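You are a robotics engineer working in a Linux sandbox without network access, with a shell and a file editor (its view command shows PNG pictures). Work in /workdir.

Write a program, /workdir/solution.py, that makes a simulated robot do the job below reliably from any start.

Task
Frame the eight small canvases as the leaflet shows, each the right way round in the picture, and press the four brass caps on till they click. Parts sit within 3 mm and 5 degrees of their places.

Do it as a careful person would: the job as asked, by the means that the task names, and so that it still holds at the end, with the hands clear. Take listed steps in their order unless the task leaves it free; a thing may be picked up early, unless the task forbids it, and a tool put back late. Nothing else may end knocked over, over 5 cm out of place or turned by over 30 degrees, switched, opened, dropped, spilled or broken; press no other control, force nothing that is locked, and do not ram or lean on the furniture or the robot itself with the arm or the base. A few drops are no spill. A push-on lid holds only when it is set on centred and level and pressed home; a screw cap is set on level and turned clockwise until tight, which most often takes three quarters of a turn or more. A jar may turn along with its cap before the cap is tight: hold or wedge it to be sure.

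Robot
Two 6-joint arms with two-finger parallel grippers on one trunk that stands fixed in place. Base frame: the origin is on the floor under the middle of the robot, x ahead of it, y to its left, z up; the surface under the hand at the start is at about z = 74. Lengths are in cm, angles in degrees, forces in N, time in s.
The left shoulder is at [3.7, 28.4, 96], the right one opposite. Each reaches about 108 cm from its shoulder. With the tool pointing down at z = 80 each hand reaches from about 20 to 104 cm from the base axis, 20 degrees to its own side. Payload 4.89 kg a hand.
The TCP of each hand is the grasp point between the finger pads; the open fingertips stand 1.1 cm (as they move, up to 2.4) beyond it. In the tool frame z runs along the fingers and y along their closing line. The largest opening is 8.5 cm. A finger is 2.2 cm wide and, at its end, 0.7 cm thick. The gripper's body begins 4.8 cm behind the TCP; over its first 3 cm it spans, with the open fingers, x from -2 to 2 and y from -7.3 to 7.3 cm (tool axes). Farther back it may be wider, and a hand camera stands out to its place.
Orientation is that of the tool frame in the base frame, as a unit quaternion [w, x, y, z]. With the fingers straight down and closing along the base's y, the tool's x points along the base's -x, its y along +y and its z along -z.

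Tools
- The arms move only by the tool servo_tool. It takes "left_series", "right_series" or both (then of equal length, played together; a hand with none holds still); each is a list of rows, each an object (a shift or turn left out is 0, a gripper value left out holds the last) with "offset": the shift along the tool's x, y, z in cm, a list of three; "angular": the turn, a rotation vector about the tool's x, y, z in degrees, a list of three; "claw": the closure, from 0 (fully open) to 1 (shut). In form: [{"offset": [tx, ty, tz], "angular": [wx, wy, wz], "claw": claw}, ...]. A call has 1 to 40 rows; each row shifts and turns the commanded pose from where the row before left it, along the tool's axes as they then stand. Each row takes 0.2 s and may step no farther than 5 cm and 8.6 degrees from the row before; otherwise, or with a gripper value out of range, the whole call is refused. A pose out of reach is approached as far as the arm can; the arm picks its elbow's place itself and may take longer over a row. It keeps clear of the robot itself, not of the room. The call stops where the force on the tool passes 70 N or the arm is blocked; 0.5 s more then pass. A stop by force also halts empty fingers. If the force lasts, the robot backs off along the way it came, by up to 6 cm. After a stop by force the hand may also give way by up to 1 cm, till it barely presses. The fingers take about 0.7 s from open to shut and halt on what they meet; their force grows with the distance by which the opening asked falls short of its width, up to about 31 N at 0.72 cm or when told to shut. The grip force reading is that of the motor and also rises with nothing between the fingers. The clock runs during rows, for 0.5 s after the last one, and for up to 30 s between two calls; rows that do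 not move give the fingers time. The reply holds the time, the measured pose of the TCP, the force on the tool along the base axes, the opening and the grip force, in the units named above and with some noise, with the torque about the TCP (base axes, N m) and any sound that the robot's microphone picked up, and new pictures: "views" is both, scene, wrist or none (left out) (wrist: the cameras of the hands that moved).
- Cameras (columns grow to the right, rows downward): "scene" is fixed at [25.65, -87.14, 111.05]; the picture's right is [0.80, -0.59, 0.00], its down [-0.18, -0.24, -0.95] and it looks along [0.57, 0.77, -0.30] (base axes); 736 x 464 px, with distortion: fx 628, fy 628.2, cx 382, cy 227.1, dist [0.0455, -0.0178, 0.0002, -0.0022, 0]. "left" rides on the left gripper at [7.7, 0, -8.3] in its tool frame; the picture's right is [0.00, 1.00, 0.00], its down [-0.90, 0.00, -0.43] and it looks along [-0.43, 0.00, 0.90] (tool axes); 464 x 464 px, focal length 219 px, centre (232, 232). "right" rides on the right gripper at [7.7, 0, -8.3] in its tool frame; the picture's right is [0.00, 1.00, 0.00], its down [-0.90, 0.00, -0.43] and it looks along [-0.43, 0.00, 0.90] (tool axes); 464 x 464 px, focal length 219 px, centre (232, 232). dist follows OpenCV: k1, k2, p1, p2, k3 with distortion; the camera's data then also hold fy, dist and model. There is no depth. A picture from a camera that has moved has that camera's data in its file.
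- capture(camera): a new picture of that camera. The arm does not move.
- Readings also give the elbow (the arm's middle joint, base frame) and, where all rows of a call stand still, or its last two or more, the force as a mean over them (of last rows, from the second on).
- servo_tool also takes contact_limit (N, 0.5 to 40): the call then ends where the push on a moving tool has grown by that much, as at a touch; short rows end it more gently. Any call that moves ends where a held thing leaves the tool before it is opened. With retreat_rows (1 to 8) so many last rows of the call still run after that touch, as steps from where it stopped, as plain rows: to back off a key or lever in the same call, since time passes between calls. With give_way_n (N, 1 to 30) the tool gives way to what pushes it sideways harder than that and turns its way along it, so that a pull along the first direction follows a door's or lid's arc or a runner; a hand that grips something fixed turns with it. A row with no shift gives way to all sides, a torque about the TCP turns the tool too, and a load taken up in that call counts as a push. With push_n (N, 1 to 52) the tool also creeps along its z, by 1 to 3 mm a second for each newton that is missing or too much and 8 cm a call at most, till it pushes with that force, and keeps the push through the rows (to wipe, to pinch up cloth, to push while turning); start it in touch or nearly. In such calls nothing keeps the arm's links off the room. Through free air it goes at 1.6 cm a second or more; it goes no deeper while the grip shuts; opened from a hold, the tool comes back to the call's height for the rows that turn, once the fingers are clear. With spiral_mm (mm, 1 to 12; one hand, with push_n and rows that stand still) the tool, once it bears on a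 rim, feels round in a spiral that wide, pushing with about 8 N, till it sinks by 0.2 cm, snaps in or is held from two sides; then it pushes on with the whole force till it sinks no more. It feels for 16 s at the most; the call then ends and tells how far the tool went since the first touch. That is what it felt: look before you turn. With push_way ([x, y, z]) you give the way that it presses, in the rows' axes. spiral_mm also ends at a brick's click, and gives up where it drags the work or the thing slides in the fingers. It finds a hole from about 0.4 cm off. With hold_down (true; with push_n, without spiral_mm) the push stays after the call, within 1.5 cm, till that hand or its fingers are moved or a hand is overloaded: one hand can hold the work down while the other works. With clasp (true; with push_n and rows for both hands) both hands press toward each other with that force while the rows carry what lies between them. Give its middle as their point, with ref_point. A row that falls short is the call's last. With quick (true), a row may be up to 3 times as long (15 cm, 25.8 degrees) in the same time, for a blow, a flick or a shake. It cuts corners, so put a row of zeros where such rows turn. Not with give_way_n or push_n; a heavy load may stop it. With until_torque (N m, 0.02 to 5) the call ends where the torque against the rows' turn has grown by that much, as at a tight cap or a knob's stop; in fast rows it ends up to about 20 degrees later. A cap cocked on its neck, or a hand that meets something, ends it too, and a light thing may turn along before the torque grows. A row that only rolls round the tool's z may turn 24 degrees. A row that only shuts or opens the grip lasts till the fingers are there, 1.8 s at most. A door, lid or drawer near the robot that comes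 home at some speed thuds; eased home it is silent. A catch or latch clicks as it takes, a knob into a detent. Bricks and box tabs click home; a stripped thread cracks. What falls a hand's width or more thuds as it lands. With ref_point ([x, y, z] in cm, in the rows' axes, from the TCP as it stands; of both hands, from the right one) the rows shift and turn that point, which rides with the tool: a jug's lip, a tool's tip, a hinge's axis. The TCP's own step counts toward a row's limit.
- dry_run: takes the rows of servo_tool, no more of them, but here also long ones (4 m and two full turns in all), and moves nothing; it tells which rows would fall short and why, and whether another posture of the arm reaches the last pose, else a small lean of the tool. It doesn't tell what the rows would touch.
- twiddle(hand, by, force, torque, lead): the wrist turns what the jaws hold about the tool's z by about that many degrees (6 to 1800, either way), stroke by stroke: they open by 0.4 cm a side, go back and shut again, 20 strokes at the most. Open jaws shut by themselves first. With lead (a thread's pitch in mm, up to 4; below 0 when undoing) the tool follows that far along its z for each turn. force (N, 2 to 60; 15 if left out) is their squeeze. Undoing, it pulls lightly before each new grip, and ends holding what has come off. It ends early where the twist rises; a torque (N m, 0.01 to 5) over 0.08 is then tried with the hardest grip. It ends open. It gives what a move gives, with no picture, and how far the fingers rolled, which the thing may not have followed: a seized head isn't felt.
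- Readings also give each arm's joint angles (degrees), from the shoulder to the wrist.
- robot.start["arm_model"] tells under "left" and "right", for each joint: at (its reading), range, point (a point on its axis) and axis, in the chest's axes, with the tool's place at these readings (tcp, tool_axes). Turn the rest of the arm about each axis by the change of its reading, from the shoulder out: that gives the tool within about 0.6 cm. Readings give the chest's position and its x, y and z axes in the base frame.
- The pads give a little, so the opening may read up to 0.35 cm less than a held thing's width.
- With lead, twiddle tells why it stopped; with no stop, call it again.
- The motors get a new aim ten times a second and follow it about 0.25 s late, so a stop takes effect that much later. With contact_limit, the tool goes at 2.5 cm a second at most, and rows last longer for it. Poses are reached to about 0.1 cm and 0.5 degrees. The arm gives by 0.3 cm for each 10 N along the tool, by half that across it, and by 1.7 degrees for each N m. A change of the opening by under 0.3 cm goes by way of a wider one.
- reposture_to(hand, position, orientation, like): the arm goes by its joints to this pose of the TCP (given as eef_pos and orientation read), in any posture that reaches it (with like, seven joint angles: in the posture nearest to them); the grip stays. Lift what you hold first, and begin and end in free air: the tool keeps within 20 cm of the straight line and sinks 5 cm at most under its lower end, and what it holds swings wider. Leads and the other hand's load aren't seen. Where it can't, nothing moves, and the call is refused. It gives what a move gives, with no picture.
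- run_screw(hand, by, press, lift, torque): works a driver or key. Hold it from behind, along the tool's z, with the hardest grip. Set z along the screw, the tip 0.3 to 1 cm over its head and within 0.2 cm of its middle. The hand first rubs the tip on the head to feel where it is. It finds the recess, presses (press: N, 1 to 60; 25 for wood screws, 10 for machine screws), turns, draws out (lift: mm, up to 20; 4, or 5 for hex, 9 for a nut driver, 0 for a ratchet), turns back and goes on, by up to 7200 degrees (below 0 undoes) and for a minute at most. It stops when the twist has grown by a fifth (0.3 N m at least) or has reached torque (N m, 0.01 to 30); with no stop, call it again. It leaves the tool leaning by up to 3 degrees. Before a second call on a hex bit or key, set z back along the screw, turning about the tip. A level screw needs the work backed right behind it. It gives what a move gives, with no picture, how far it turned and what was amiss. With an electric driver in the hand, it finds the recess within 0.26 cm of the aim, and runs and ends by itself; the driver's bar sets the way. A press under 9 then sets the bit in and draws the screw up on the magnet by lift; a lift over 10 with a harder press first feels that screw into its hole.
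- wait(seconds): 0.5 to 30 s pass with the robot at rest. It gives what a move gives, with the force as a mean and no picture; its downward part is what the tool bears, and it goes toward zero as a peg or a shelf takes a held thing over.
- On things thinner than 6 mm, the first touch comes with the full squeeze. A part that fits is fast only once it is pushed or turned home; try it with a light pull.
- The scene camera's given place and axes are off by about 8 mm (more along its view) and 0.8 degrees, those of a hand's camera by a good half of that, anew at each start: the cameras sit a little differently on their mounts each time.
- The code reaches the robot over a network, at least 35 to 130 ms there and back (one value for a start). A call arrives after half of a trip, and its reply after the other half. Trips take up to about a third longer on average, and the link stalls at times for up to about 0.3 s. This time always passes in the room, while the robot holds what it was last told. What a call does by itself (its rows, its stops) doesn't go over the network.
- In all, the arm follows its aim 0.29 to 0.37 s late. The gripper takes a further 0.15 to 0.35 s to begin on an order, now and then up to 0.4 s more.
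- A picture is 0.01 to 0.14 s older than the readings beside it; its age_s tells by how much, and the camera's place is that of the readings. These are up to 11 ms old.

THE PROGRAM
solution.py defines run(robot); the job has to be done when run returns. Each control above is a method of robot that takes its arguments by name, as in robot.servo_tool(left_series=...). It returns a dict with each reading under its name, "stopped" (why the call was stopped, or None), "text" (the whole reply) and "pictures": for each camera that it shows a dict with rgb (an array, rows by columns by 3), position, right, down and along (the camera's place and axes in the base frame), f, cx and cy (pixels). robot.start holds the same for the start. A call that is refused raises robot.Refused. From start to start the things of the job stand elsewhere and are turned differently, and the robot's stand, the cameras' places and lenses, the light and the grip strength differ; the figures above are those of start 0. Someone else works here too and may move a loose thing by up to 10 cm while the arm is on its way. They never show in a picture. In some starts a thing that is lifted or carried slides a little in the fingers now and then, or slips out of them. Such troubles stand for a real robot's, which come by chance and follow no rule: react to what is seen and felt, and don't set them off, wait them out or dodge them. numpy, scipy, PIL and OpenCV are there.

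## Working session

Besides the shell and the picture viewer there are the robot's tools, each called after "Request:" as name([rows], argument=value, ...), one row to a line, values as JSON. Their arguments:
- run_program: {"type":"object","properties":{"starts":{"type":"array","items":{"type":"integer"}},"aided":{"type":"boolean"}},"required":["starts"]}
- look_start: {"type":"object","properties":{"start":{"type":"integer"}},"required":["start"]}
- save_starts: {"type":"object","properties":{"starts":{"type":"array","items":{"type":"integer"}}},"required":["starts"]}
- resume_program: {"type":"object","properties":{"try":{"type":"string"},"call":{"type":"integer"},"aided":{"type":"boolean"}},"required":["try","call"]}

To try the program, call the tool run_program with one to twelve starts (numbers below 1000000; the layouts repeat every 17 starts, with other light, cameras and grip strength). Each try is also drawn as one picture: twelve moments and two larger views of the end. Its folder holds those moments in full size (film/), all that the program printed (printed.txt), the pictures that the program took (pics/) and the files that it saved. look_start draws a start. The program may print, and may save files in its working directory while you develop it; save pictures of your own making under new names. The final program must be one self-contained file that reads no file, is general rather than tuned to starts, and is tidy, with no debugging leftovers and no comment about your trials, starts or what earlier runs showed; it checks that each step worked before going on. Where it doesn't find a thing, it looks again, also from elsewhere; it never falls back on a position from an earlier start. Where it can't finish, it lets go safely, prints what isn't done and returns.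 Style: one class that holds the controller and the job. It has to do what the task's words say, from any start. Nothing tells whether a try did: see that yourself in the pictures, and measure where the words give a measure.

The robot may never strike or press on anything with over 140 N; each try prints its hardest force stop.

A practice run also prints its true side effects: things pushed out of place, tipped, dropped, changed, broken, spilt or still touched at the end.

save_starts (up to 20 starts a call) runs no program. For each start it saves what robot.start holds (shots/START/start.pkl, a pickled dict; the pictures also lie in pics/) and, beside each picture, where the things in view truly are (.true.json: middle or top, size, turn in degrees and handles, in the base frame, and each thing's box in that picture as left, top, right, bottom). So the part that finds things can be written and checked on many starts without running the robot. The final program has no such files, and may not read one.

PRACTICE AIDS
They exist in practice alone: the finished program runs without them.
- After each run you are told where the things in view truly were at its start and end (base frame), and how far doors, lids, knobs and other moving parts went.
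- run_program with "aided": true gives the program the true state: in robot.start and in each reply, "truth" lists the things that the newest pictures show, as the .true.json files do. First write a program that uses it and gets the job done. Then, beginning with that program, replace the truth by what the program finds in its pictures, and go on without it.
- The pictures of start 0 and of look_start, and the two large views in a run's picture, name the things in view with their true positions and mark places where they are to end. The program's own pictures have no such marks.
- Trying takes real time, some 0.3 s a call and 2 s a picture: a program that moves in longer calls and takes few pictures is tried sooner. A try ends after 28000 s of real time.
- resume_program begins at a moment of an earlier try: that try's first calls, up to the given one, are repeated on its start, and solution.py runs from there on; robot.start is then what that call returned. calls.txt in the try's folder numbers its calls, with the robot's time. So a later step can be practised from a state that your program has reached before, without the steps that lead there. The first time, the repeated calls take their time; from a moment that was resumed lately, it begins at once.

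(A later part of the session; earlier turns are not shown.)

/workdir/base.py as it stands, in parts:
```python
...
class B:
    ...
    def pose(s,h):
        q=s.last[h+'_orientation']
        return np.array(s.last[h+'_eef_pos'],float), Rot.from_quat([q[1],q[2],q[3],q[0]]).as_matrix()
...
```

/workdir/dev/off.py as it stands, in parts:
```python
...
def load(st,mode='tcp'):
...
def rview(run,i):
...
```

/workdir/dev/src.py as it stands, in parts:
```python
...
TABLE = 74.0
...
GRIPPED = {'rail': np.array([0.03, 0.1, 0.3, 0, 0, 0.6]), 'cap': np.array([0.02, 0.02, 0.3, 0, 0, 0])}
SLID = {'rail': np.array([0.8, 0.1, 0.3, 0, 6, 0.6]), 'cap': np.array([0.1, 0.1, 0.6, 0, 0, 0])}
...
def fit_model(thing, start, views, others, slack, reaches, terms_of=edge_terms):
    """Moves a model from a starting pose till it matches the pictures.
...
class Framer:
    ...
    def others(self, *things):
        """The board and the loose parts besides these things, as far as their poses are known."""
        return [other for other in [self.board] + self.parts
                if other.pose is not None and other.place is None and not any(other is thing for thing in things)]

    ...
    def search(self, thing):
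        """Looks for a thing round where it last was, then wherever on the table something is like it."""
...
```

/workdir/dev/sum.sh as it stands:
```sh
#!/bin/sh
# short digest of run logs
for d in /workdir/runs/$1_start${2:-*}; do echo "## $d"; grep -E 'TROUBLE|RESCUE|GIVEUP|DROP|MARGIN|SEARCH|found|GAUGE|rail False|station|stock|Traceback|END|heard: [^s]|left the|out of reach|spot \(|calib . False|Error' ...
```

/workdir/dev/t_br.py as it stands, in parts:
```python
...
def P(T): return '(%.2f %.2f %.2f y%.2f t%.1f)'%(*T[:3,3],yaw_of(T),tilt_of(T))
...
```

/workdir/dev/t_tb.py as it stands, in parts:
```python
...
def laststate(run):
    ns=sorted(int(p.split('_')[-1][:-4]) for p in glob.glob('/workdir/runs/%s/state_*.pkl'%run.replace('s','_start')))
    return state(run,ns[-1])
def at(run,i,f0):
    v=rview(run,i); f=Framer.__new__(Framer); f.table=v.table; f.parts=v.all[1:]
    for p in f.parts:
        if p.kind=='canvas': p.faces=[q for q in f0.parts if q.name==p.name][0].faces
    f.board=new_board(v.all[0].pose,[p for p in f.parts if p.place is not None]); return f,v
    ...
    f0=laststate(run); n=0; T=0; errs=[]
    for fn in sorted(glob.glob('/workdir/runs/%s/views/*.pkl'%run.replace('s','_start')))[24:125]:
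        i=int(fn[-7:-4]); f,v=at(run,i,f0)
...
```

View /workdir/runs/027_start40/film.png

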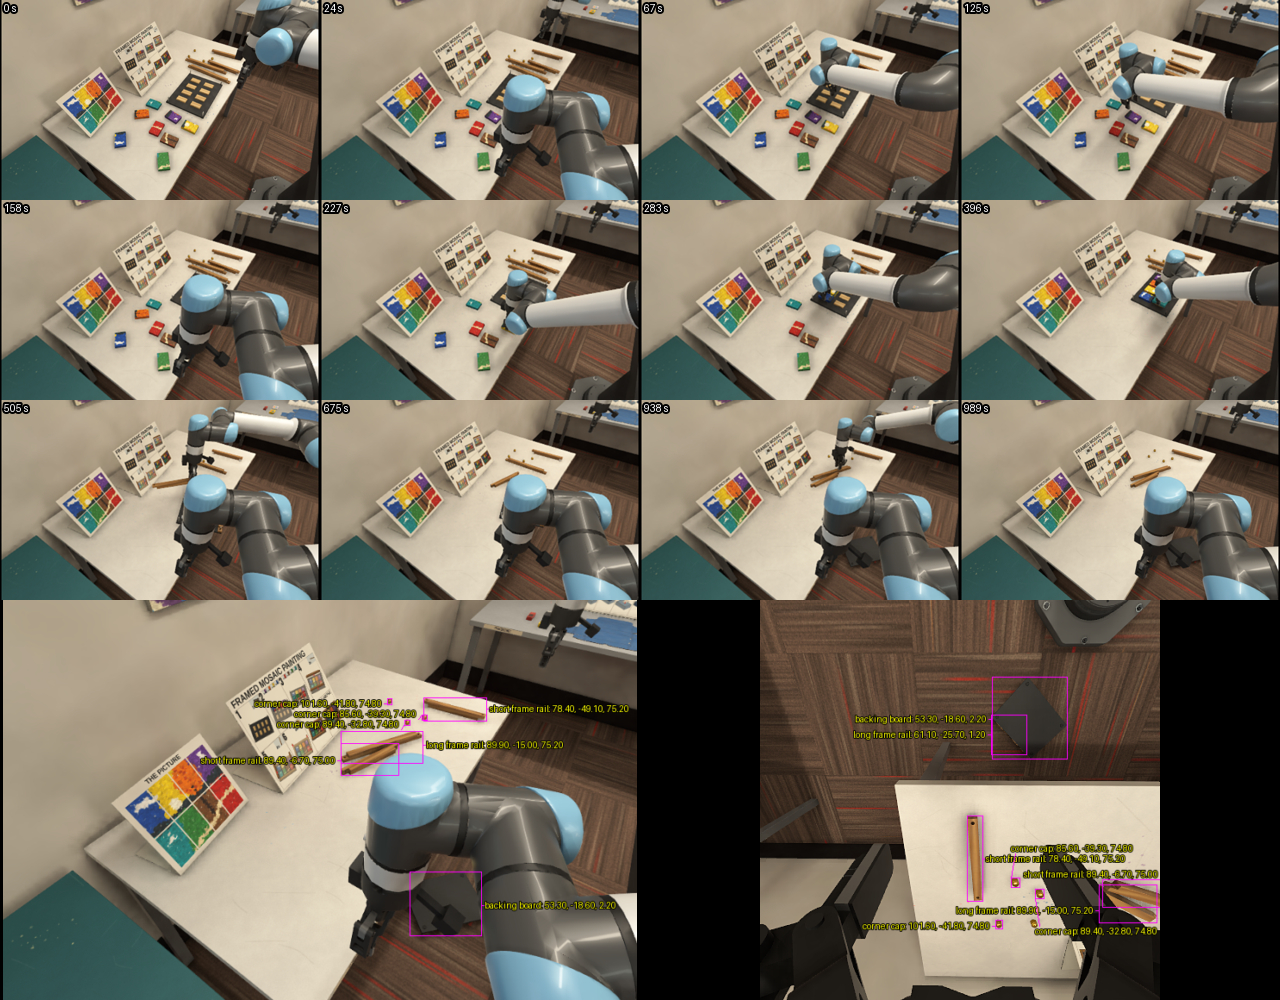

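```bash
cd /workdir; awk '($1>=405 && $1<=520)' runs/027_start40/log.txt | grep -v -E '=====|n 0 d' | sed 's/ err \[[^]]*\]//; s/ t0.0//g; s/ 74.00//g' | cut -c1-200 | head -50; cd dev; python - <<'EOF'
from t_tb import *
for i in range(60,90):
    v=rview('027s40',i)
    if 170<v.call<270: print(i,v.call,P(v.tool),[(t['name'][:5],t['centre'],t['yaw'],t['tilt']) for t in v.truth if 'rail' in t['name'] or 'board' in t['name']])
EOF
```

```text
 408 #169 released teal (71.95 7.54 75.11 y-89.78) TRUE [71.9, 7.5] z75.1 y-90.0 t0 board (76.39 -1.94 y-89.67)
 408 #169     fit brush board v61 r0 sup 0.96 n 122 d [.16 .03 0 0 0 .09]
 408 #169 plan long rail (80.24 -21.00 y177.93) right (0, 0, 0) place (0.00 -10.55 1.06 y0.00) spot None 0.4s
 421 #175   servo  F [-.02 .08 .13] T [-.01 -.01 -.01] gap 2.0
 422 #176     fit  long rail v64 r0 sup 1.00 n 80 d [-.05 .02 .11 0 0 -.03]
 422 #176     fit  long rail v64 r0 sup 1.00 n 79 d [-.08 .03 .18 0 -.03 -.04]
 422 #176   GAUGE [-.05 .02 .11 0 0 -.03] (80.30 -21.11 74.11 y178.15) TRUE [80.3, -21.1] z74.0 y-2.0 t0
 441 #188   servo c5 left 0.63 F [.30 -.70 1.20] T [-.23 .03 -.09] gap 2.0 TOUCH
 442 #189   rail True 3.41:0.01/-0.8 3.30:0.10/-0.8 3.15:0.02/-0.7 2.99:0.05/-0.7 2.84:0.02/-0.3
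 442 #189 let go (0.01 -10.63 1.24 y-0.02 t0.4)
 447 #192 released long rail (65.74 -2.09 75.24 y-89.74 t0.4) TRUE [65.7, -2.1] z75.1 y90.0 t0 board (76.38 -2.03 y-89.72)
 447 #192 plan long rail (71.42 -32.91 y177.88) right (0, 0, 0) place (0.00 10.55 1.06 y0.00) spot None 0.2s
 451 #193     fit  long rail v67 r0 sup 0.86 n 128 d [.24 0 0 0 0 -.01]
 453 #194     fit  long rail v68 r0 sup 0.85 n 104 d [.24 .04 0 0 0 -.04]
 458 #197   servo  F [-.09 .05 -.03] T [-.01 -.03 .01] gap 2.02
 459 #198     fit  long rail v69 r0 sup 0.56 n 52 d [0 .02 .07 0 0 .08]
 459 #198     fit  long rail v69 r0 sup 0.64 n 50 d [-.57 .02 .07 0 -1.83 -.38]
 466 #201     fit  long rail v70 r0 sup 0.04 n 70 d [0 .02 .03 0 0 -.04]
 466 #201     fit  long rail v70 r0 sup 0.05 n 71 d [0 .02 .02 0 .07 -.03]
 466 #201     fit  board v70 r0 sup 0.02 n 51 d [0 0 0 0 0 0]
 466 #201     fit brush board v70 r0 sup 0.00 n 88 d [0 0 0 0 0 0]
 466 #201 SEARCH board (76.33 -2.08 y-89.72) TRUE [70.2, 7.8] z73.7 y109.0 t1
 474 #205   rank board v71 True r0:0.96
 474 #205 found board roll 0 (70.36 7.74 y-71.05) TRUE [70.2, 7.8] z73.7 y109.0 t1
 508 #207   servo left -0.13 F [3.40 2.20 .90] T [.20 -.09 -.59] gap 2.02
 510 #208     fit  long rail v74 r0 sup 0.04 n 81 d [0 .01 -.04 0 0 .08]
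 510 #208     fit  long rail v74 r0 sup 0.14 n 80 d [-.41 .01 -.04 0 -.63 -.17]
 510 #208     fit  board v74 r0 sup 0.55 n 54 d [-.02 -.06 0 0 0 -.22]
 510 #208     fit brush board v74 r0 sup 0.80 n 110 d [-.58 -1.22 0 0 0 2.53]
 510 #208     fit  board v74 r0 sup 0.93 n 53 d [.12 .14 0 0 0 .72]
 516 #213   rail False 3.50:-0.29/2.6
 518 #215     fit  long rail v75 r0 sup 0.07 n 81 d [0 -.05 .03 0 0 -.11]
 518 #215     fit  long rail v75 r0 sup 0.18 n 97 d [-.47 0 -.34 -.01 -4.28 -.12]
 518 #215     fit  board v75 r0 sup 0.71 n 55 d [-.04 -.03 0 0 0 -.10]
 518 #215     fit brush board v75 r0 sup 0.64 n 108 d [-.70 -1.33 0 0 0 2.34]
 518 #215     fit  board v75 r0 sup 0.67 n 51 d [.09 .16 0 0 0 .79]
62 171 (75.18 -20.62 86.33 y67.64 t179.7) [('backi', [76.4, -2.0, 76.2], 90.0, 0), ('long ', [80.3, -21.0, 75.2], -2.0, 0), ('long ', [85.8, -27.9, 75.2], 2.0, 0), ('short', [74.8, -33.0, 75.2], -2.0, 0), ('short', [78.4, -49.1, 75.2], 5.0, 0)]
63 172 (75.25 -20.89 80.65 y64.93 t179.7) [('backi', [76.4, -2.0, 76.2], 90.0, 0), ('long ', [80.3, -21.0, 75.2], -2.0, 0), ('long ', [85.8, -27.9, 75.2], 2.0, 0), ('short', [74.8, -33.0, 75.2], -2.0, 0), ('short', [78.4, -49.1, 75.2], 5.0, 0)]
64 176 (75.42 -20.92 77.37 y74.87 t179.8) [('backi', [76.4, -2.0, 76.2], 90.0, 0), ('long ', [80.3, -21.1, 75.2], -2.0, 0), ('long ', [85.8, -27.9, 75.2], 2.0, 0), ('short', [74.8, -33.0, 75.2], -2.0, 0), ('short', [78.4, -49.1, 75.2], 5.0, 0)]
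65 179 (69.33 -6.90 82.39 y-152.91 t179.8) [('backi', [76.4, -2.0, 76.2], 90.0, 0), ('long ', [69.3, -2.0, 80.2], 91.0, 0), ('long ', [85.8, -27.9, 75.2], 2.0, 0), ('short', [74.8, -33.0, 75.2], -2.0, 0), ('short', [78.4, -49.1, 75.2], 5.0, 0)]
66 192 (65.67 -6.93 89.07 y96.14 t179.5) [('backi', [76.3, -2.0, 76.2], 90.0, 0), ('long ', [65.7, -2.1, 76.3], 90.0, 0), ('long ', [85.8, -27.9, 75.2], 2.0, 0), ('short', [74.8, -33.0, 75.2], -2.0, 0), ('short', [78.4, -49.1, 75.2], 5.0, 0)]
67 193 (66.53 -32.79 86.36 y-85.96 t179.9) [('backi', [76.3, -2.0, 76.2], 90.0, 0), ('long ', [65.7, -2.1, 76.3], 90.0, 0), ('long ', [85.8, -27.9, 75.2], 2.0, 0), ('short', [74.8, -33.0, 75.2], -2.0, 0), ('short', [78.4, -49.1, 75.2], 5.0, 0)]
68 194 (66.20 -32.79 80.57 y-142.71 t179.6) [('backi', [76.3, -2.0, 76.2], 90.0, 0), ('long ', [65.7, -2.1, 76.3], 90.0, 0), ('long ', [85.8, -27.9, 75.2], 2.0, 0), ('short', [74.8, -33.0, 75.2], -2.0, 0), ('short', [78.4, -49.1, 75.2], 5.0, 0)]
69 198 (66.10 -32.68 77.38 y-113.74 t180.0) [('backi', [76.3, -2.0, 76.2], 90.0, 0), ('long ', [65.7, -2.1, 76.3], 90.0, 0), ('long ', [85.8, -27.9, 75.2], 2.0, 0), ('short', [74.8, -33.0, 75.2], -2.0, 0), ('short', [78.4, -49.1, 75.2], 5.0, 0)]
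70 201 (90.38 -6.88 82.38 y-40.83 t179.7) [('backi', [70.2, 7.8, 76.2], 109.0, 1), ('long ', [60.3, 4.3, 76.2], 109.0, 1), ('long ', [85.8, -27.9, 75.2], 2.0, 0), ('short', [90.4, 1.7, 79.0], 90.0, 7), ('short', [78.4, -49.1, 75.2], 5.0, 0)]
71 203 (78.91 -11.01 92.63 y90.40 t179.7) [('backi', [70.2, 7.8, 76.2], 109.0, 1), ('long ', [60.3, 4.3, 76.2], 109.0, 1), ('long ', [85.8, -27.9, 75.2], 2.0, 0), ('short', [86.6, -7.7, 88.6], 23.0, 12), ('short', [78.4, -49.1, 75.2], 5.0, 0)]
72 204 (73.59 -6.56 96.20 y26.66 t158.7) [('backi', [70.2, 7.8, 76.2], 109.0, 1), ('long ', [60.3, 4.3, 76.2], 109.0, 1), ('long ', [85.8, -27.9, 75.2], 2.0, 0), ('short', [81.9, -2.3, 95.6], 27.0, 10), ('short', [78.4, -49.1, 75.2], 5.0, 0)]
73 205 (78.44 9.41 92.89 y-140.69 t180.0) [('backi', [70.2, 7.8, 76.2], 109.0, 1), ('long ', [60.3, 4.3, 76.2], 109.0, 1), ('long ', [85.8, -27.9, 75.2], 2.0, 0), ('short', [85.3, 14.3, 88.9], 35.0, 11), ('short', [78.4, -49.1, 75.2], 5.0, 0)]
74 208 (78.81 5.48 82.51 y-38.40 t179.4) [('backi', [69.1, 7.8, 76.2], 112.0, 1), ('long ', [59.4, 3.8, 76.1], 112.0, 1), ('long ', [85.8, -27.9, 75.2], 2.0, 0), ('short', [76.3, 13.6, 78.6], 107.0, 11), ('short', [78.4, -49.1, 75.2], 5.0, 0)]
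75 215 (77.68 6.16 82.41 y-65.95 t179.6) [('backi', [67.7, 7.9, 76.2], 116.0, 1), ('long ', [58.3, 3.3, 76.1], 116.0, 1), ('long ', [85.8, -27.9, 75.2], 2.0, 0), ('short', [74.7, 14.1, 78.5], 111.0, 11), ('short', [78.4, -49.1, 75.2], 5.0, 0)]
76 225 (81.88 9.16 82.37 y58.08 t179.9) [('backi', [67.5, 8.4, 76.2], 117.0, 1), ('long ', [58.1, 3.6, 76.1], 117.0, 1), ('long ', [85.8, -27.9, 75.2], 2.0, 0), ('short', [78.3, 16.8, 78.4], 115.0, 11), ('short', [78.4, -49.1, 75.2], 5.0, 0)]
77 237 (81.20 9.69 82.59 y-30.17 t179.9) [('backi', [66.9, 8.4, 76.2], 119.0, 2), ('long ', [57.7, 3.3, 76.1], 119.0, 2), ('long ', [85.8, -27.9, 75.2], 2.0, 0), ('short', [77.5, 17.3, 78.7], 116.0, 11), ('short', [78.4, -49.1, 75.2], 5.0, 0)]
78 249 (80.41 10.31 82.56 y-46.38 t179.5) [('backi', [66.3, 8.5, 76.2], 121.0, 2), ('long ', [57.3, 3.0, 76.0], 121.0, 2), ('long ', [85.8, -27.9, 75.2], 2.0, 0), ('short', [76.5, 17.8, 78.7], 118.0, 11), ('short', [78.4, -49.1, 75.2], 5.0, 0)]
79 257 (79.91 -8.16 79.27 y66.58 t179.7) [('backi', [71.1, 3.9, 76.2], 110.0, 0), ('long ', [61.1, 0.3, 76.3], 110.0, 0), ('long ', [85.8, -27.9, 75.2], 2.0, 0), ('short', [87.3, -3.7, 76.2], 31.0, 5), ('short', [78.4, -49.1, 75.2], 5.0, 0)]
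80 262 (80.00 -8.34 88.98 y92.21 t179.5) [('backi', [71.1, 3.9, 76.2], 110.0, 0), ('long ', [61.1, 0.3, 76.3], 110.0, 0), ('long ', [85.8, -27.9, 75.2], 2.0, 0), ('short', [87.3, -3.5, 76.2], 34.0, 6), ('short', [78.4, -49.1, 75.2], 5.0, 0)]
81 263 (86.43 -15.08 92.81 y88.92 t179.4) [('backi', [71.1, 3.9, 76.2], 110.0, 0), ('long ', [61.1, 0.3, 76.3], 110.0, 0), ('long ', [85.8, -27.9, 75.2], 2.0, 0), ('short', [87.3, -3.5, 76.2], 34.0, 6), ('short', [78.4, -49.1, 75.2], 5.0, 0)]
82 264 (87.80 -6.80 93.82 y20.68 t173.0) [('backi', [71.1, 3.9, 76.2], 110.0, 0), ('long ', [61.1, 0.3, 76.3], 110.0, 0), ('long ', [85.8, -27.9, 75.2], 2.0, 0), ('short', [87.3, -3.5, 76.2], 34.0, 6), ('short', [78.4, -49.1, 75.2], 5.0, 0)]
83 265 (82.06 2.68 93.64 y28.35 t173.0) [('backi', [71.1, 3.9, 76.2], 110.0, 0), ('long ', [61.1, 0.3, 76.3], 110.0, 0), ('long ', [85.8, -27.9, 75.2], 2.0, 0), ('short', [87.3, -3.5, 76.2], 34.0, 6), ('short', [78.4, -49.1, 75.2], 5.0, 0)]
```

```bash
cd /workdir; grep -h 'stock;' runs/02[2-7]_*/log.txt | grep -v '\[\]' | head; ls -d runs/02[2-7]_* | wc -l; cd dev; cat > t_x.py <<'EOF'
from t_tb import *
import src,collections
S=collections.defaultdict(list)
for run in ['027s%d'%k for k in range(32,42)]:
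    f0=laststate(run)
    for fn in sorted(glob.glob('/workdir/runs/%s/views/*.pkl'%run.replace('s','_start')))[22:]:
        d=pickle.load(open(fn,'rb'))
        if not d['held']: continue
        i=int(fn[-7:-4]); f,v=at(run,i,f0); part=v.hp
        if part.pose[2,3]>TABLE+7: continue
        st=part.pose
        if part.kind=='canvas':
            r=[fit_model(part,st,[v],[],np.array([.6,.6,.6,6,6,6]),(12,6,3,2),brush_terms)]
        else: r=[fit_model(part,st,[v],f.others(part),GRIPPED[part.kind],(12,8,4,3,2,2)),fit_model(part,st,[v],f.others(part),SLID[part.kind],(20,14,10,6,4,2,2))]
        b=max(r,key=lambda r:r.support); S[part.kind].append((round(b.support,2),b.seen,run,i))
for k,L in S.items(): print(k,len(L),[(float(a),b,c[4:],d) for a,b,c,d in sorted(L)[:16]])
EOF
timeout 560 python t_x.py | tr -d "'"
```

```text
 119 #46 stock; standing 644 missing ['yellow', 'brown', 'green']
  72 #27 stock; standing 341 missing ['short rail']
38
canvas 113 [(0.95, 80, 32, 52), (0.97, 72, 35, 61), (0.98, 84, 35, 57), (0.98, 88, 35, 48), (0.98, 90, 34, 27), (0.98, 90, 34, 31), (0.98, 90, 34, 32), (0.98, 90, 34, 33), (0.98, 90, 34, 38), (0.98, 90, 34, 39), (0.98, 90, 35, 49), (1.0, 70, 34, 87), (1.0, 70, 37, 27), (1.0, 70, 38, 55), (1.0, 70, 39, 31), (1.0, 70, 39, 39)]
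rail 96 [(0.05, 71, 40, 70), (0.1, 79, 40, 77), (0.12, 77, 40, 78), (0.13, 81, 40, 79), (0.14, 80, 40, 74), (0.15, 78, 40, 76), (0.18, 97, 40, 75), (0.3, 101, 41, 75), (0.64, 50, 40, 69), (0.74, 77, 41, 74), (0.76, 54, 40, 84), (0.83, 132, 37, 84), (0.84, 126, 39, 88), (0.87, 100, 32, 70), (0.88, 116, 37, 75), (0.91, 92, 35, 71)]
cap 37 [(0.29, 14, 33, 101), (0.5, 16, 33, 138), (0.73, 15, 38, 102), (0.75, 16, 41, 110), (0.79, 14, 33, 97), (0.82, 11, 37, 93), (0.87, 15, 41, 114), (0.91, 16, 34, 123), (0.92, 12, 36, 88), (0.94, 16, 38, 98), (1.0, 12, 32, 96), (1.0, 12, 41, 122), (1.0, 13, 32, 92), (1.0, 14, 32, 84), (1.0, 14, 33, 115), (1.0, 14, 34, 111)]
```

```bash
cd /workdir; sh dev/sum.sh 027 33 150 | grep -v station | cut -c1-140; awk '$1<330' runs/027_start34/log.txt | grep -v -E '=====|n 0 d' | sed 's/ err \[[^]]*\]//; s/ t0.0//g; s/ 74.00//g' | cut -c1-170 | sed -n 4,50p
```

```text
## /workdir/runs/027_start33
  69 #27 stock; standing 355 missing []
 182 #64   GAUGE [0 .03 -.65 .41 0 0] (76.05 -6.46 76.22 y179.04 t0.8) TRUE [76.1, -6.4] z76.1 y179.0 t0
 228 #87 plan blue (96.31 50.28 y56.92) left (270, 6, 0) place None spot (72.00 18.00 y90.00) 2.1s
 249 #96   GAUGE [0 0 -.25 -1.49 0 0] (72.00 17.96 75.23 y89.79 t1.6) TRUE [71.9, 18.0] z75.1 y90.0 t2
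 354 #150 SEARCH green (81.00 45.17 y69.50) TRUE [88.0, 45.6] z74.0 y74.0 t0
 361 #154 found green roll 0 (88.06 45.61 y73.56) TRUE [88.0, 45.6] z74.0 y74.0 t0
 404 #177   GAUGE [0 .12 -.03 .21 0 0] (88.81 2.31 76.85 y179.27) TRUE [88.8, 2.4] z76.9 y179.0 t0
 460 #212   GAUGE [0 .02 .16 0 0 .13] (83.96 -18.15 74.17 y0.41) TRUE [83.9, -18.1] z74.0 y-180.0 t0
 500 #239   GAUGE [.01 0 .15 0 0 -.12] (76.65 -26.87 74.15 y1.98) TRUE [76.6, -26.9] z74.0 y2.0 t0
 684 #338   servo raised it slipped out of the fingers stopped in row 3 (right hand): the held thing left the tool; the commanded pose is no
 684 #338   servo left 0.23 F [0 -1.00 .50] T [0 -.03 0] gap 0.0 stopped in row 3 (right hand): the held thing left the tool; 
 684 #338 TROUBLE RuntimeError('it slipped out of the fingers')
 687 #340 SEARCH cap (95.90 -26.21 y1.90) TRUE [93.0, -30.1] z74.0 y-23.0 t0
 692 #343 found cap roll 0 (93.03 -30.10 y-6.84) TRUE [93.0, -30.1] z74.0 y-23.0 t0
 704 #349 TROUBLE RuntimeError('it slipped out of the fingers')
 707 #351 SEARCH cap (96.36 -39.53 y-0.80) TRUE [93.0, -30.1] z74.0 y-23.0 t0
 712 #354 found cap roll 90 (95.74 -40.00 y-63.98) TRUE [93.0, -30.1] z74.0 y-23.0 t0
 748 #370 plan cap (95.74 -40.00 y-63.98) right tipping place None spot (87.00 -42.00 y180.00) 1.9s
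 774 #383 SEARCH cap (87.00 -42.00 y180.00) TRUE [94.0, -25.1] z77.5 y-18.0 t0
 784 #387 found cap roll 0 (87.07 -42.95 y-4.67) TRUE [94.0, -25.1] z77.5 y-18.0 t0
 796 #393 TROUBLE RuntimeError('it slipped out of the fingers')
 798 #395 SEARCH cap (87.07 -43.01 y-4.54) TRUE [94.0, -25.1] z77.5 y-18.0 t0
 804 #398 found cap roll 0 (84.22 -33.24 y3.23) TRUE [94.0, -25.1] z77.5 y-18.0 t0
 818 #405   servo raised it slipped out of the fingers stopped in row 7 (right hand): the held thing left the tool; the commanded pose is no
 818 #405   servo left 0.02 F [-.80 -.30 .40] T [-.01 -.07 0] gap 0.02 stopped in row 7 (right hand): the held thing left the tool; 
 818 #405 TROUBLE RuntimeError('it slipped out of the fingers')
 821 #407 SEARCH cap (90.95 -11.01 y17.56) TRUE [94.0, -25.1] z77.5 y-18.0 t0
 826 #410 found cap roll 90 (84.46 -22.18 76.63 y4.60) TRUE [94.0, -25.1] z77.5 y-18.0 t0
 834 #411 RESCUE cap right cost -10.4 (84.46 -22.18 76.63 y4.60) TRUE [94.0, -25.1] z77.5 y-18.0 t0
 838 #414 TROUBLE RuntimeError('the fingers did not close on it')
 841 #416 SEARCH cap (84.46 -22.18 76.63 y4.60) TRUE [94.0, -25.1] z77.5 y-18.0 t0
 848 #419 found cap roll 0 (92.59 -29.73 y1.82) TRUE [94.0, -25.1] z77.5 y-18.0 t0
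 893 #436 END real 1367s cpu 111s
  69 #27 station (81.30 -1.67 y-88.19) -> (76.30 -1.67 y-92.19)
 109 #31   servo  F [-1.94 1.74 .56] T [.12 -.16 .09] gap 3.36
 115 #34     fit  board v24 r0 sup 1.00 n 496 d [-.01 .20 0 0 0 .18]
 115 #34 station (76.65 -1.49 y-91.77) -> (76.65 -1.49 y-91.77)
 115 #34 plan purple (82.06 18.76 y85.97) left (270, -6, 0) place (9.60 4.45 1.06 y0.00) spot None 1.6s
 128 #39   servo  F [.16 .20 -.09] T [0 -.01 .02] gap 5.09
 136 #42     fit  board v27 r0 sup 0.03 n 180 d [0 .17 0 0 0 .12]
 136 #42     fit  board v27 r0 sup 0.06 n 179 d [0 .20 0 0 0 .60]
 136 #42 SEARCH board (76.65 -1.49 y-91.77) TRUE [80.8, -3.1] z74.0 y-91.0 t0
 146 #46   rank board v28 True r0:0.81
 146 #46 found board roll 0 (80.76 -3.12 y-91.12) TRUE [80.8, -3.1] z74.0 y-91.0 t0
 183 #48   servo left -0.38 F [.60 -.60 -.70] T [-.03 -.03 .03] gap 5.09 left hand out of reach, approached as far as the arm can: row 23 (row 23: joint 3 at its end (1 i
 184 #49   servo left 1.56 F [.20 .70 .10] T [.02 -.03 -.02] gap 5.09 left hand out of reach, approached as far as the arm can: row 1 (row 1: joint 3 at its end (1 is at 
 185 #50   servo left 1.43 F [.20 1.50 -.30] T [-.03 .03 0] gap 5.09 left hand out of reach, approached as far as the arm can: row 1 (row 1: joint 3 at its end (1 is at t
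 186 #51   servo left 1.60 F [.40 -.20 0] T [-.03 0 -.01] gap 5.09 left hand out of reach, approached as far as the arm can: row 1 (row 1: joint 3 at its end (1 is at the
 192 #52   servo c4 left 0.65 F [0 .10 0] T [-.02 0 .01] gap 5.09 left hand out of reach, approached as far as the arm can: row 26 (row 26: joint 3 at its end (1 is at th
 193 #53   servo c5 left 1.39 F [1.00 .50 1.00] T [.01 .01 0] gap 5.09 left hand out of reach, approached as far as the arm can: row 4 (row 4: joint 3 at its end (1 is at
 195 #55   servo left -0.05 F [-.50 -.80 -.10] T [-.02 -.03 .01] gap 5.09 left hand out of reach, approached as far as the arm can: row 1 (row 1: joint 3 at its end (1 is
 196 #56   servo left -0.05 F [.70 .30 -.90] T [.03 .01 0] gap 5.09 left hand out of reach, approached as far as the arm can: row 1 (row 1: joint 3 at its end (1 is at th
 197 #57   servo left 0.33 F [.30 .30 -.60] T [.03 .03 .02] gap 5.09 left hand out of reach, approached as far as the arm can: row 1 (row 1: joint 3 at its end (1 is at t
 199 #58   servo c4 left 0.87 F [0 -.70 .30] T [0 -.01 -.01] gap 5.09 left hand out of reach, approached as far as the arm can: row 5 (row 5: joint 3 at its end (1 is at 
 200 #59   servo c5 left 1.52 F [-.20 -.10 0] T [.03 -.01 -.02] gap 5.09 left hand out of reach, approached as far as the arm can: row 3 (row 3: joint 3 at its end (1 is 
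 202 #61   servo left -0.04 F [.30 .10 -.30] T [.03 0 .02] gap 5.09 left hand out of reach, approached as far as the arm can: row 1 (row 1: joint 3 at its end (1 is at th
 202 #61     fit  board v33 r0 sup 0.44 n 183 d [.01 .05 0 0 0 .10]
 202 #61     fit  board v33 r0 sup 0.44 n 183 d [.01 .08 0 0 0 .08]
 202 #61 SEARCH board (80.80 -3.15 y-91.03) TRUE [80.8, -3.1] z74.0 y-91.0 t0
 213 #65   rank board v34 True r0:0.88
 213 #65 found board roll 0 (80.75 -3.12 y-91.12) TRUE [80.8, -3.1] z74.0 y-91.0 t0
 240 #67   servo left -0.04 F [-.30 -.20 -.30] T [0 .02 0] gap 5.07 left hand out of reach, approached as far as the arm can: row 23 (row 23: joint 3 at its end (1 is at 
 241 #68   servo left 2.04 F [-1.00 -.30 .40] T [.05 .02 .01] gap 5.07 left hand out of reach, approached as far as the arm can: row 1 (row 1: joint 3 at its end (1 is at
 242 #69   servo left 1.84 F [-.30 0 -.40] T [.02 .01 .05] gap 5.07 left hand out of reach, approached as far as the arm can: row 1 (row 1: joint 3 at its end (1 is at th
 243 #70   servo left 1.94 F [-.10 1.10 -.40] T [-.02 .03 -.01] gap 5.07 left hand out of reach, approached as far as the arm can: row 1 (row 1: joint 3 at its end (1 is 
 246 #71   servo c4 left 2.06 F [-.50 -.80 -.20] T [-.01 0 0] gap 5.07 left hand out of reach, approached as far as the arm can: row 10 (row 10: joint 3 at its end (1 is 
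 247 #72   servo c5 left 2.49 F [-.70 -.10 .80] T [-.02 -.01 .03] gap 5.07 left hand out of reach, approached as far as the arm can: row 4 (row 4: joint 3 at its end (1 i
 249 #74   servo left 0.01 F [-.20 .70 .20] T [-.04 .01 -.01] gap 5.07 left hand out of reach, approached as far as the arm can: row 1 (row 1: joint 3 at its end (1 is at
 249 #74     fit  board v38 r0 sup 0.72 n 200 d [-.02 .04 0 0 0 -.04]
 250 #75   servo left -0.02 F [.30 -.10 -.30] T [.02 .01 -.01] gap 5.07 left hand out of reach, approached as far as the arm can: row 1 (row 1: joint 3 at its end (1 is a
 251 #76   servo left 0.28 F [0 .10 -.80] T [.01 .01 .02] gap 5.07 left hand out of reach, approached as far as the arm can: row 1 (row 1: joint 3 at its end (1 is at the
 253 #77   servo c4 left 0.85 F [-.10 -1.00 -.30] T [.01 -.02 -.01] gap 5.07 left hand out of reach, approached as far as the arm can: row 6 (row 6: joint 3 at its end (1
 254 #78   servo c5 left 1.40 F [1.50 -.10 1.60] T [-.03 .04 .03] gap 5.07 left hand out of reach, approached as far as the arm can: row 4 (row 4: joint 3 at its end (1 i
 256 #80   servo left -0.14 F [0 -.60 -.40] T [.05 -.04 0] gap 5.07 left hand out of reach, approached as far as the arm can: row 1 (row 1: joint 3 at its end (1 is at th
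 258 #81   servo left -0.15 F [-.20 -.50 -1.00] T [.02 .01 -.01] gap 5.07 left hand out of reach, approached as far as the arm can: row 1 (row 1: joint 3 at its end (1 is
 259 #82   servo left 0.25 F [-.70 -.60 -.40] T [-.02 .02 -.01] gap 5.07 left hand out of reach, approached as far as the arm can: row 1 (row 1: joint 3 at its end (1 is 
 260 #83   servo c4 left 0.84 F [-.10 .20 -.50] T [-.02 -.01 .03] gap 5.07 left hand out of reach, approached as far as the arm can: row 5 (row 5: joint 3 at its end (1 i
 262 #84   servo c5 left 1.41 F [.50 .30 2.30] T [-.07 .03 .02] gap 5.07 left hand out of reach, approached as far as the arm can: row 4 (row 4: joint 3 at its end (1 is 
 263 #85 TROUBLE RuntimeError('it would not go home')
 276 #90   servo c2.5 left 0.59 F [.20 -.50 -.20] T [-.02 -.01 -.04] gap 5.07 TOUCH
```

```bash
cd /workdir; awk '$1>660 && $1<822' runs/027_start33/log.txt | grep -v -E '=====|n 0 d' | sed 's/ err \[[^]]*\]//; s/ t0.0//g; s/ 74.00//g' | cut -c1-150 | grep -v brush | head -50; sh dev/sum.sh 027 41 130 | grep -v station | tail -14
```

```text
 661 #326   servo p9 s4  F [-1.53 -.16 6.77] T [-.01 .01 0] gap 1.64 the right went: [-0.25, -0.2, -0.06] stopped in row 2 (right hand): sank; 
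 665 #327   servo c20 left 2.18 F [-.50 -.10 -.40] T [-.04 .04 0] gap 1.64 heard: snap TOUCH
 665 #327 let go (14.65 -10.44 3.28 y-159.82 t1.0)
 669 #330 released cap (64.52 -4.82 77.28 y21.64 t1.0) TRUE [64.4, -4.8] z77.5 y-82.0 t0 board (79.43 -14.88 y-178.55)
 669 #330     fit  board v102 r0 sup 1.00 n 173 d [.06 .07 0 0 0 .30]
 669 #330 plan cap (101.37 -26.18 y-0.92) right (0, 18, 0) place (-14.45 10.55 3.39 y0.00) spot None 0.6s
 674 #331     fit  cap v103 r0 sup 1.00 n 36 d [0 .07 0 0 0 1.21]
 676 #332     fit  cap v104 r0 sup 1.00 n 36 d [-.04 -.04 0 0 0 1.00]
 680 #335   servo  F [-.17 -.16 .29] T [-.03 .01 0] gap 1.65
 684 #338   servo raised it slipped out of the fingers stopped in row 3 (right hand): the held thing left the tool; the commanded pose is now the meas
 684 #338   servo left 0.23 F [0 -1.00 .50] T [0 -.03 0] gap 0.0 stopped in row 3 (right hand): the held thing left the tool; 
 684 #338 TROUBLE RuntimeError('it slipped out of the fingers')
 687 #340 SEARCH cap (95.90 -26.21 y1.90) TRUE [93.0, -30.1] z74.0 y-23.0 t0
 692 #343     fit  board v106 r0 sup 0.45 n 63 d [.08 -.14 0 0 0 .41]
 692 #343     fit  board v106 r0 sup 0.45 n 63 d [.08 .04 0 0 0 .13]
 692 #343   rank cap v105 True r0:1.00 r90/135:0.72 r90/45:0.67
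 692 #343 found cap roll 0 (93.03 -30.10 y-6.84) TRUE [93.0, -30.1] z74.0 y-23.0 t0
 692 #343 plan cap (96.47 -39.52 y-0.87) right (0, 6, 0) place (-14.45 10.55 3.39 y0.00) spot None 0.8s
 699 #345     fit  cap v109 r0 sup 1.00 n 36 d [0 -.01 0 0 0 .73]
 703 #348   servo  F [-.10 -.07 -.05] T [.01 0 .01] gap 1.66
 704 #349   servo raised it slipped out of the fingers None gap 0.01
 704 #349 TROUBLE RuntimeError('it slipped out of the fingers')
 707 #351 SEARCH cap (96.36 -39.53 y-0.80) TRUE [93.0, -30.1] z74.0 y-23.0 t0
 712 #354   rank cap v110 True r90/315:1.00 r90/135:0.82 r90/225:0.72 r90/45:0.70
 712 #354 found cap roll 90 (95.74 -40.00 y-63.98) TRUE [93.0, -30.1] z74.0 y-23.0 t0
 712 #354 plan cap (93.03 -30.10 y-6.84) right (0, 6, 0) place (-14.45 10.55 3.39 y0.00) spot None 1.0s
 719 #356     fit  cap v114 r0 sup 1.00 n 36 d [0 -.01 0 0 0 -1.20]
 723 #359   servo  F [-.09 .19 .30] T [0 .02 .01] gap 1.64
 727 #362     fit  board v115 r0 sup 0.78 n 109 d [.01 .04 0 0 0 .02]
 732 #365   servo c4 left 0.41 F [-1.20 .40 1.00] T [.01 .03 0] gap 1.64 TOUCH
 739 #366   servo p9 s4  F [-.70 -.19 6.45] T [-.05 .05 .02] gap 1.64 the right went: [-0.12, -0.32, -0.02] stopped in row 2 (right hand): sank; 
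 744 #367   servo c20 left 2.04 F [1.20 -.40 2.70] T [0 -.06 .02] gap 1.64 heard: snap TOUCH
 744 #367 let go (-14.39 10.78 3.19 y175.19 t1.0)
 748 #370 released cap (94.09 -24.99 77.19 y-2.64 t1.0) TRUE [94.0, -25.1] z77.5 y-18.0 t0 board (79.29 -14.76 y-177.82)
 748 #370     fit  board v116 r0 sup 1.00 n 122 d [.03 .11 0 0 0 -.38]
 748 #370 plan cap (95.74 -40.00 y-63.98) right tipping place None spot (87.00 -42.00 y180.00) 1.9s
 752 #371     fit  cap v117 r90 sup 0.90 n 36 d [.01 -.05 0 0 0 1.27]
 754 #372     fit  cap v118 r90 sup 1.00 n 34 d [0 .02 0 0 0 -.69]
 758 #375   servo  F [.11 .28 -.05] T [-.02 .04 .01] gap 1.62
 769 #380   servo c2.5 left 0.78 F [.30 .20 .80] T [.01 -.03 -.01] gap 1.62 TOUCH
 769 #380 let go (-6.92 27.39 0.98 y-1.32 t84.1)
 774 #383 released cap (87.05 -42.03 74.98 y-179.52 t84.1) TRUE [94.0, -25.1] z77.5 y-18.0 t0 board (79.27 -14.87 y-178.20)
 774 #383 SEARCH cap (87.00 -42.00 y180.00) TRUE [94.0, -25.1] z77.5 y-18.0 t0
 784 #387   rank cap v120 True r0:1.00 r90/45:0.69 r90/135:0.69 r90/90:0.68
 784 #387 found cap roll 0 (87.07 -42.95 y-4.67) TRUE [94.0, -25.1] z77.5 y-18.0 t0
 784 #387 plan cap (87.07 -42.95 y-4.67) right (0, 12, 0) place (-14.45 -10.55 3.39 y0.00) spot None 0.6s
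 789 #388     fit  cap v123 r0 sup 1.00 n 36 d [-.04 .03 0 0 0 1.37]
 790 #389     fit  cap v124 r0 sup 1.00 n 36 d [.02 -.04 0 0 0 -.35]
 794 #392   servo  F [-.13 .18 .28] T [0 .01 0] gap 1.66
 796 #393   servo raised it slipped out of the fingers None gap 0.01
 227 #85 TROUBLE RuntimeError('it slipped out of the fingers')
 229 #87 SEARCH blue (83.68 56.35 y77.95) TRUE [83.7, 56.2] z74.0 y78.0 t0
 235 #90 found blue roll 0 (83.71 56.21 y78.36) TRUE [83.7, 56.2] z74.0 y78.0 t0
 344 #143   GAUGE [0 -.04 -.48 -.36 0 0] (76.73 -0.49 76.30 y1.70 t0.6) TRUE [76.7, -0.5] z76.2 y2.0 t1
 433 #195 SEARCH long rail (80.06 -17.27 y3.86) TRUE [84.4, -20.5] z74.0 y0.0 t0
 440 #199 found long rail roll 0 (84.38 -20.41 y-0.11) TRUE [84.4, -20.5] z74.0 y0.0 t0
 440 #199 plan long rail (84.38 -20.41 y-0.11) right (0, 0, 28) place None spot (84.00 -15.00 y0.00) 2.4s
 480 #205   GAUGE [0 -.05 -.21 0 0 .08] (84.42 -20.58 73.82 y-0.22 t0.3) TRUE [84.5, -20.4] z74.0 y0.0 t8
 503 #219   GAUGE [.03 -.01 .12 0 0 -.17] (84.10 -15.07 74.12 y-1.09) TRUE [84.1, -15.1] z74.0 y-1.0 t0
 621 #285 TROUBLE RuntimeError('it slipped out of the fingers')
 624 #287 SEARCH short rail (80.32 -23.60 y2.00) TRUE [80.2, -23.6] z74.0 y3.0 t0
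 631 #290 found short rail roll 0 (80.19 -23.60 y3.28) TRUE [80.2, -23.6] z74.0 y3.0 t0
 677 #312   rail False 2.28:0.02/-1.2 2.15:0.11/-0.1 2.12:0.15/3.0 2.10:0.16/5.1
 834 #392 END real 1331s cpu 186s
```

```bash
cd /workdir; python - <<'EOF'
import glob,re,collections
picks=collections.Counter(); slips=collections.Counter(); per=[]
for fn in sorted(glob.glob('runs/02[0-47]_*/log.txt')):
    cur=None; n=[]
    for l in open(fn):
        m=re.search(r' plan (\w+)',l)
        if m: cur={'long':'rail','short':'rail','cap':'cap'}.get(m.group(1),'canvas'); picks[cur]+=1
        if 'TROUBLE' in l and 'slipped' in l: slips[cur]+=1; n.append(cur[:3])
    per.append((fn[5:-8].replace('_start','s'),n))
print(picks,slips); print([p for p in per if p[1]],len(per))
EOF
for s in 32 33 34 35 36 37 38 39 41; do echo "$s spiral $(grep -c 'p9 s4' runs/027_start$s/log.txt) $(grep -o 'went: [^]]*]' runs/027_start$s/log.txt | tr '\n' ' ') railfalse $(grep -c 'rail False' runs/027_start$s/log.txt)"; done; for d in runs/024*; do echo "$d spiral $(grep -c 'p9 s4' $d/log.txt) railfalse $(grep -c 'rail False' $d/log.txt)"; done
```

```text
Counter({'canvas': 258, 'cap': 156, 'rail': 140}) Counter({'canvas': 12, 'cap': 8, 'rail': 7})
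[('020s13', ['rai']), ('021s15', ['cap']), ('022s13', ['rai']), ('022s16', ['rai']), ('022s2', ['can', 'can']), ('022s9', ['can']), ('023s14', ['can']), ('023s16', ['can', 'rai']), ('023s22', ['can']), ('024s18', ['can', 'rai', 'cap', 'cap']), ('024s27', ['can', 'cap']), ('027s32', ['can']), ('027s33', ['cap', 'cap', 'cap', 'cap']), ('027s37', ['can']), ('027s39', ['rai']), ('027s40', ['can']), ('027s41', ['can', 'rai'])] 34
32 spiral 2 went: [-0.09, -0.02, -0.58] went: [-0.06, 0.0, -0.73]  railfalse 0
33 spiral 3 went: [-0.25, -0.2, -0.06] went: [-0.12, -0.32, -0.02] went: [-0.14, -0.16, -0.06]  railfalse 0
34 spiral 3 went: [0.08, -0.12, -0.77] went: [-0.1, 0.04, -0.68] went: [0.0, -0.08, -0.68]  railfalse 0
35 spiral 4 went: [-0.03, 0.05, -0.69] went: [-0.25, -0.12, -0.88] went: [-0.03, 0.19, -0.86] went: [-0.16, 0.04, -0.81]  railfalse 3
36 spiral 1 went: [-0.04, 0.0, -0.67]  railfalse 0
37 spiral 2 went: [-0.13, 0.05, -0.81] went: [-0.02, 0.11, -0.77]  railfalse 0
38 spiral 3 went: [-0.17, 0.03, -0.84] went: [-0.2, -0.35, -0.86] went: [-0.04, -0.05, -0.6]  railfalse 2
39 spiral 4 went: [-0.2, 0.0, -0.84] went: [0.02, -0.07, -0.72] went: [-0.35, -0.17, -0.72] went: [-0.05, -0.06, -0.62]  railfalse 0
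41 spiral 4 went: [-0.08, -0.04, -0.76] went: [-0.08, -0.08, -0.75] went: [-0.03, -0.05, -0.71] went: [-0.21, -0.11, -0.87]  railfalse 1
runs/024_start18 spiral 2 railfalse 0
runs/024_start21 spiral 2 railfalse 0
runs/024_start24 spiral 4 railfalse 1
runs/024_start25 spiral 4 railfalse 0
runs/024_start26 spiral 3 railfalse 0
runs/024_start27 spiral 4 railfalse 2
```

```bash
cd /workdir; grep -h GAUGE runs/02[0-7]_*/log.txt | python -c "
import sys,re
n=0
for l in sys.stdin:
    v=[float(x) for x in re.search(r'GAUGE \[([^]]*)\]',l).group(1).split()]; n+=1
    if abs(v[4])>1.5 or abs(v[0])>.3 or abs(v[3])>2.5: print(l.strip()[:130])
print(n)"; awk '$1>605 && $1<625' runs/027_start41/log.txt | cut -c1-150; grep 'rank cap' runs/027_start33/log.txt | tail -2
```

```text
250 #94   GAUGE [0 -.09 -.37 -3.69 0 0] (80.19 21.09 76.43 y-89.27 t3.5) TRUE [80.2, 21.1] z76.2 y-89.0 t4
384 #169   GAUGE [0 .06 -.54 2.62 0 0] (70.97 16.14 76.10 y-87.02 t2.6) TRUE [70.9, 16.1] z76.0 y-87.0 t3
458 #208   GAUGE [-.01 -.01 -.41 0 -2.12 .11] (89.65 7.35 78.73 y92.82 t2.2) TRUE [89.6, 7.4] z78.1 y-87.0 t2
732 #304   GAUGE [-.04 -.04 -.18 0 1.98 -.37] (78.24 15.31 78.89 y118.82 t1.8) TRUE [78.2, 15.3] z78.1 y119.0 t2
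914 #344   GAUGE [-.02 -.02 -.14 0 1.62 .10] (89.97 -14.90 75.40 y59.99 t1.6) TRUE [89.9, -14.9] z74.1 y60.0 t3
107
 606 #278     fit  board v92 r0 sup 0.90 n 140 d [.06 .07 0 0 0 1.13]
 606 #278     fit brush board v92 r0 sup 0.87 n 120 d [.07 .18 0 0 0 1.78]
 606 #278 station (79.77 -7.25 74.00 y1.23 t0.0) -> (79.77 -7.25 74.00 y1.23 t0.0)
 606 #278 plan short rail (80.32 -23.51 74.00 y1.76 t0.0) right (0, 24, 0) place (14.45 0.00 1.06 y90.00 t0.0) spot None 0.4s
 612 #279     fit brush short rail v93 r0 sup 0.00 n 0 d [0 0 0 0 0 0]
 614 #280     fit brush short rail v94 r0 sup 0.00 n 0 d [0 0 0 0 0 0]
 618 #283   servo  err [0 0 0 0 0 0] F [.26 -.01 .09] T [0 .07 .03] gap 2.02
 621 #285   servo raised it slipped out of the fingers None gap 0.0
 621 #285 TROUBLE RuntimeError('it slipped out of the fingers')
 621 #285 ===== backing off
 624 #287 ===== short rail
 624 #287 SEARCH short rail (80.32 -23.60 74.00 y2.00 t0.0) TRUE [80.2, -23.6] z74.0 y3.0 t0
 826 #410   rank cap v130 True r90/270^:0.61 r90/0^:0.55 r0^:0.42
 848 #419   rank cap v133 True r0:1.00 r90/225:0.80 r90/45:0.73
```

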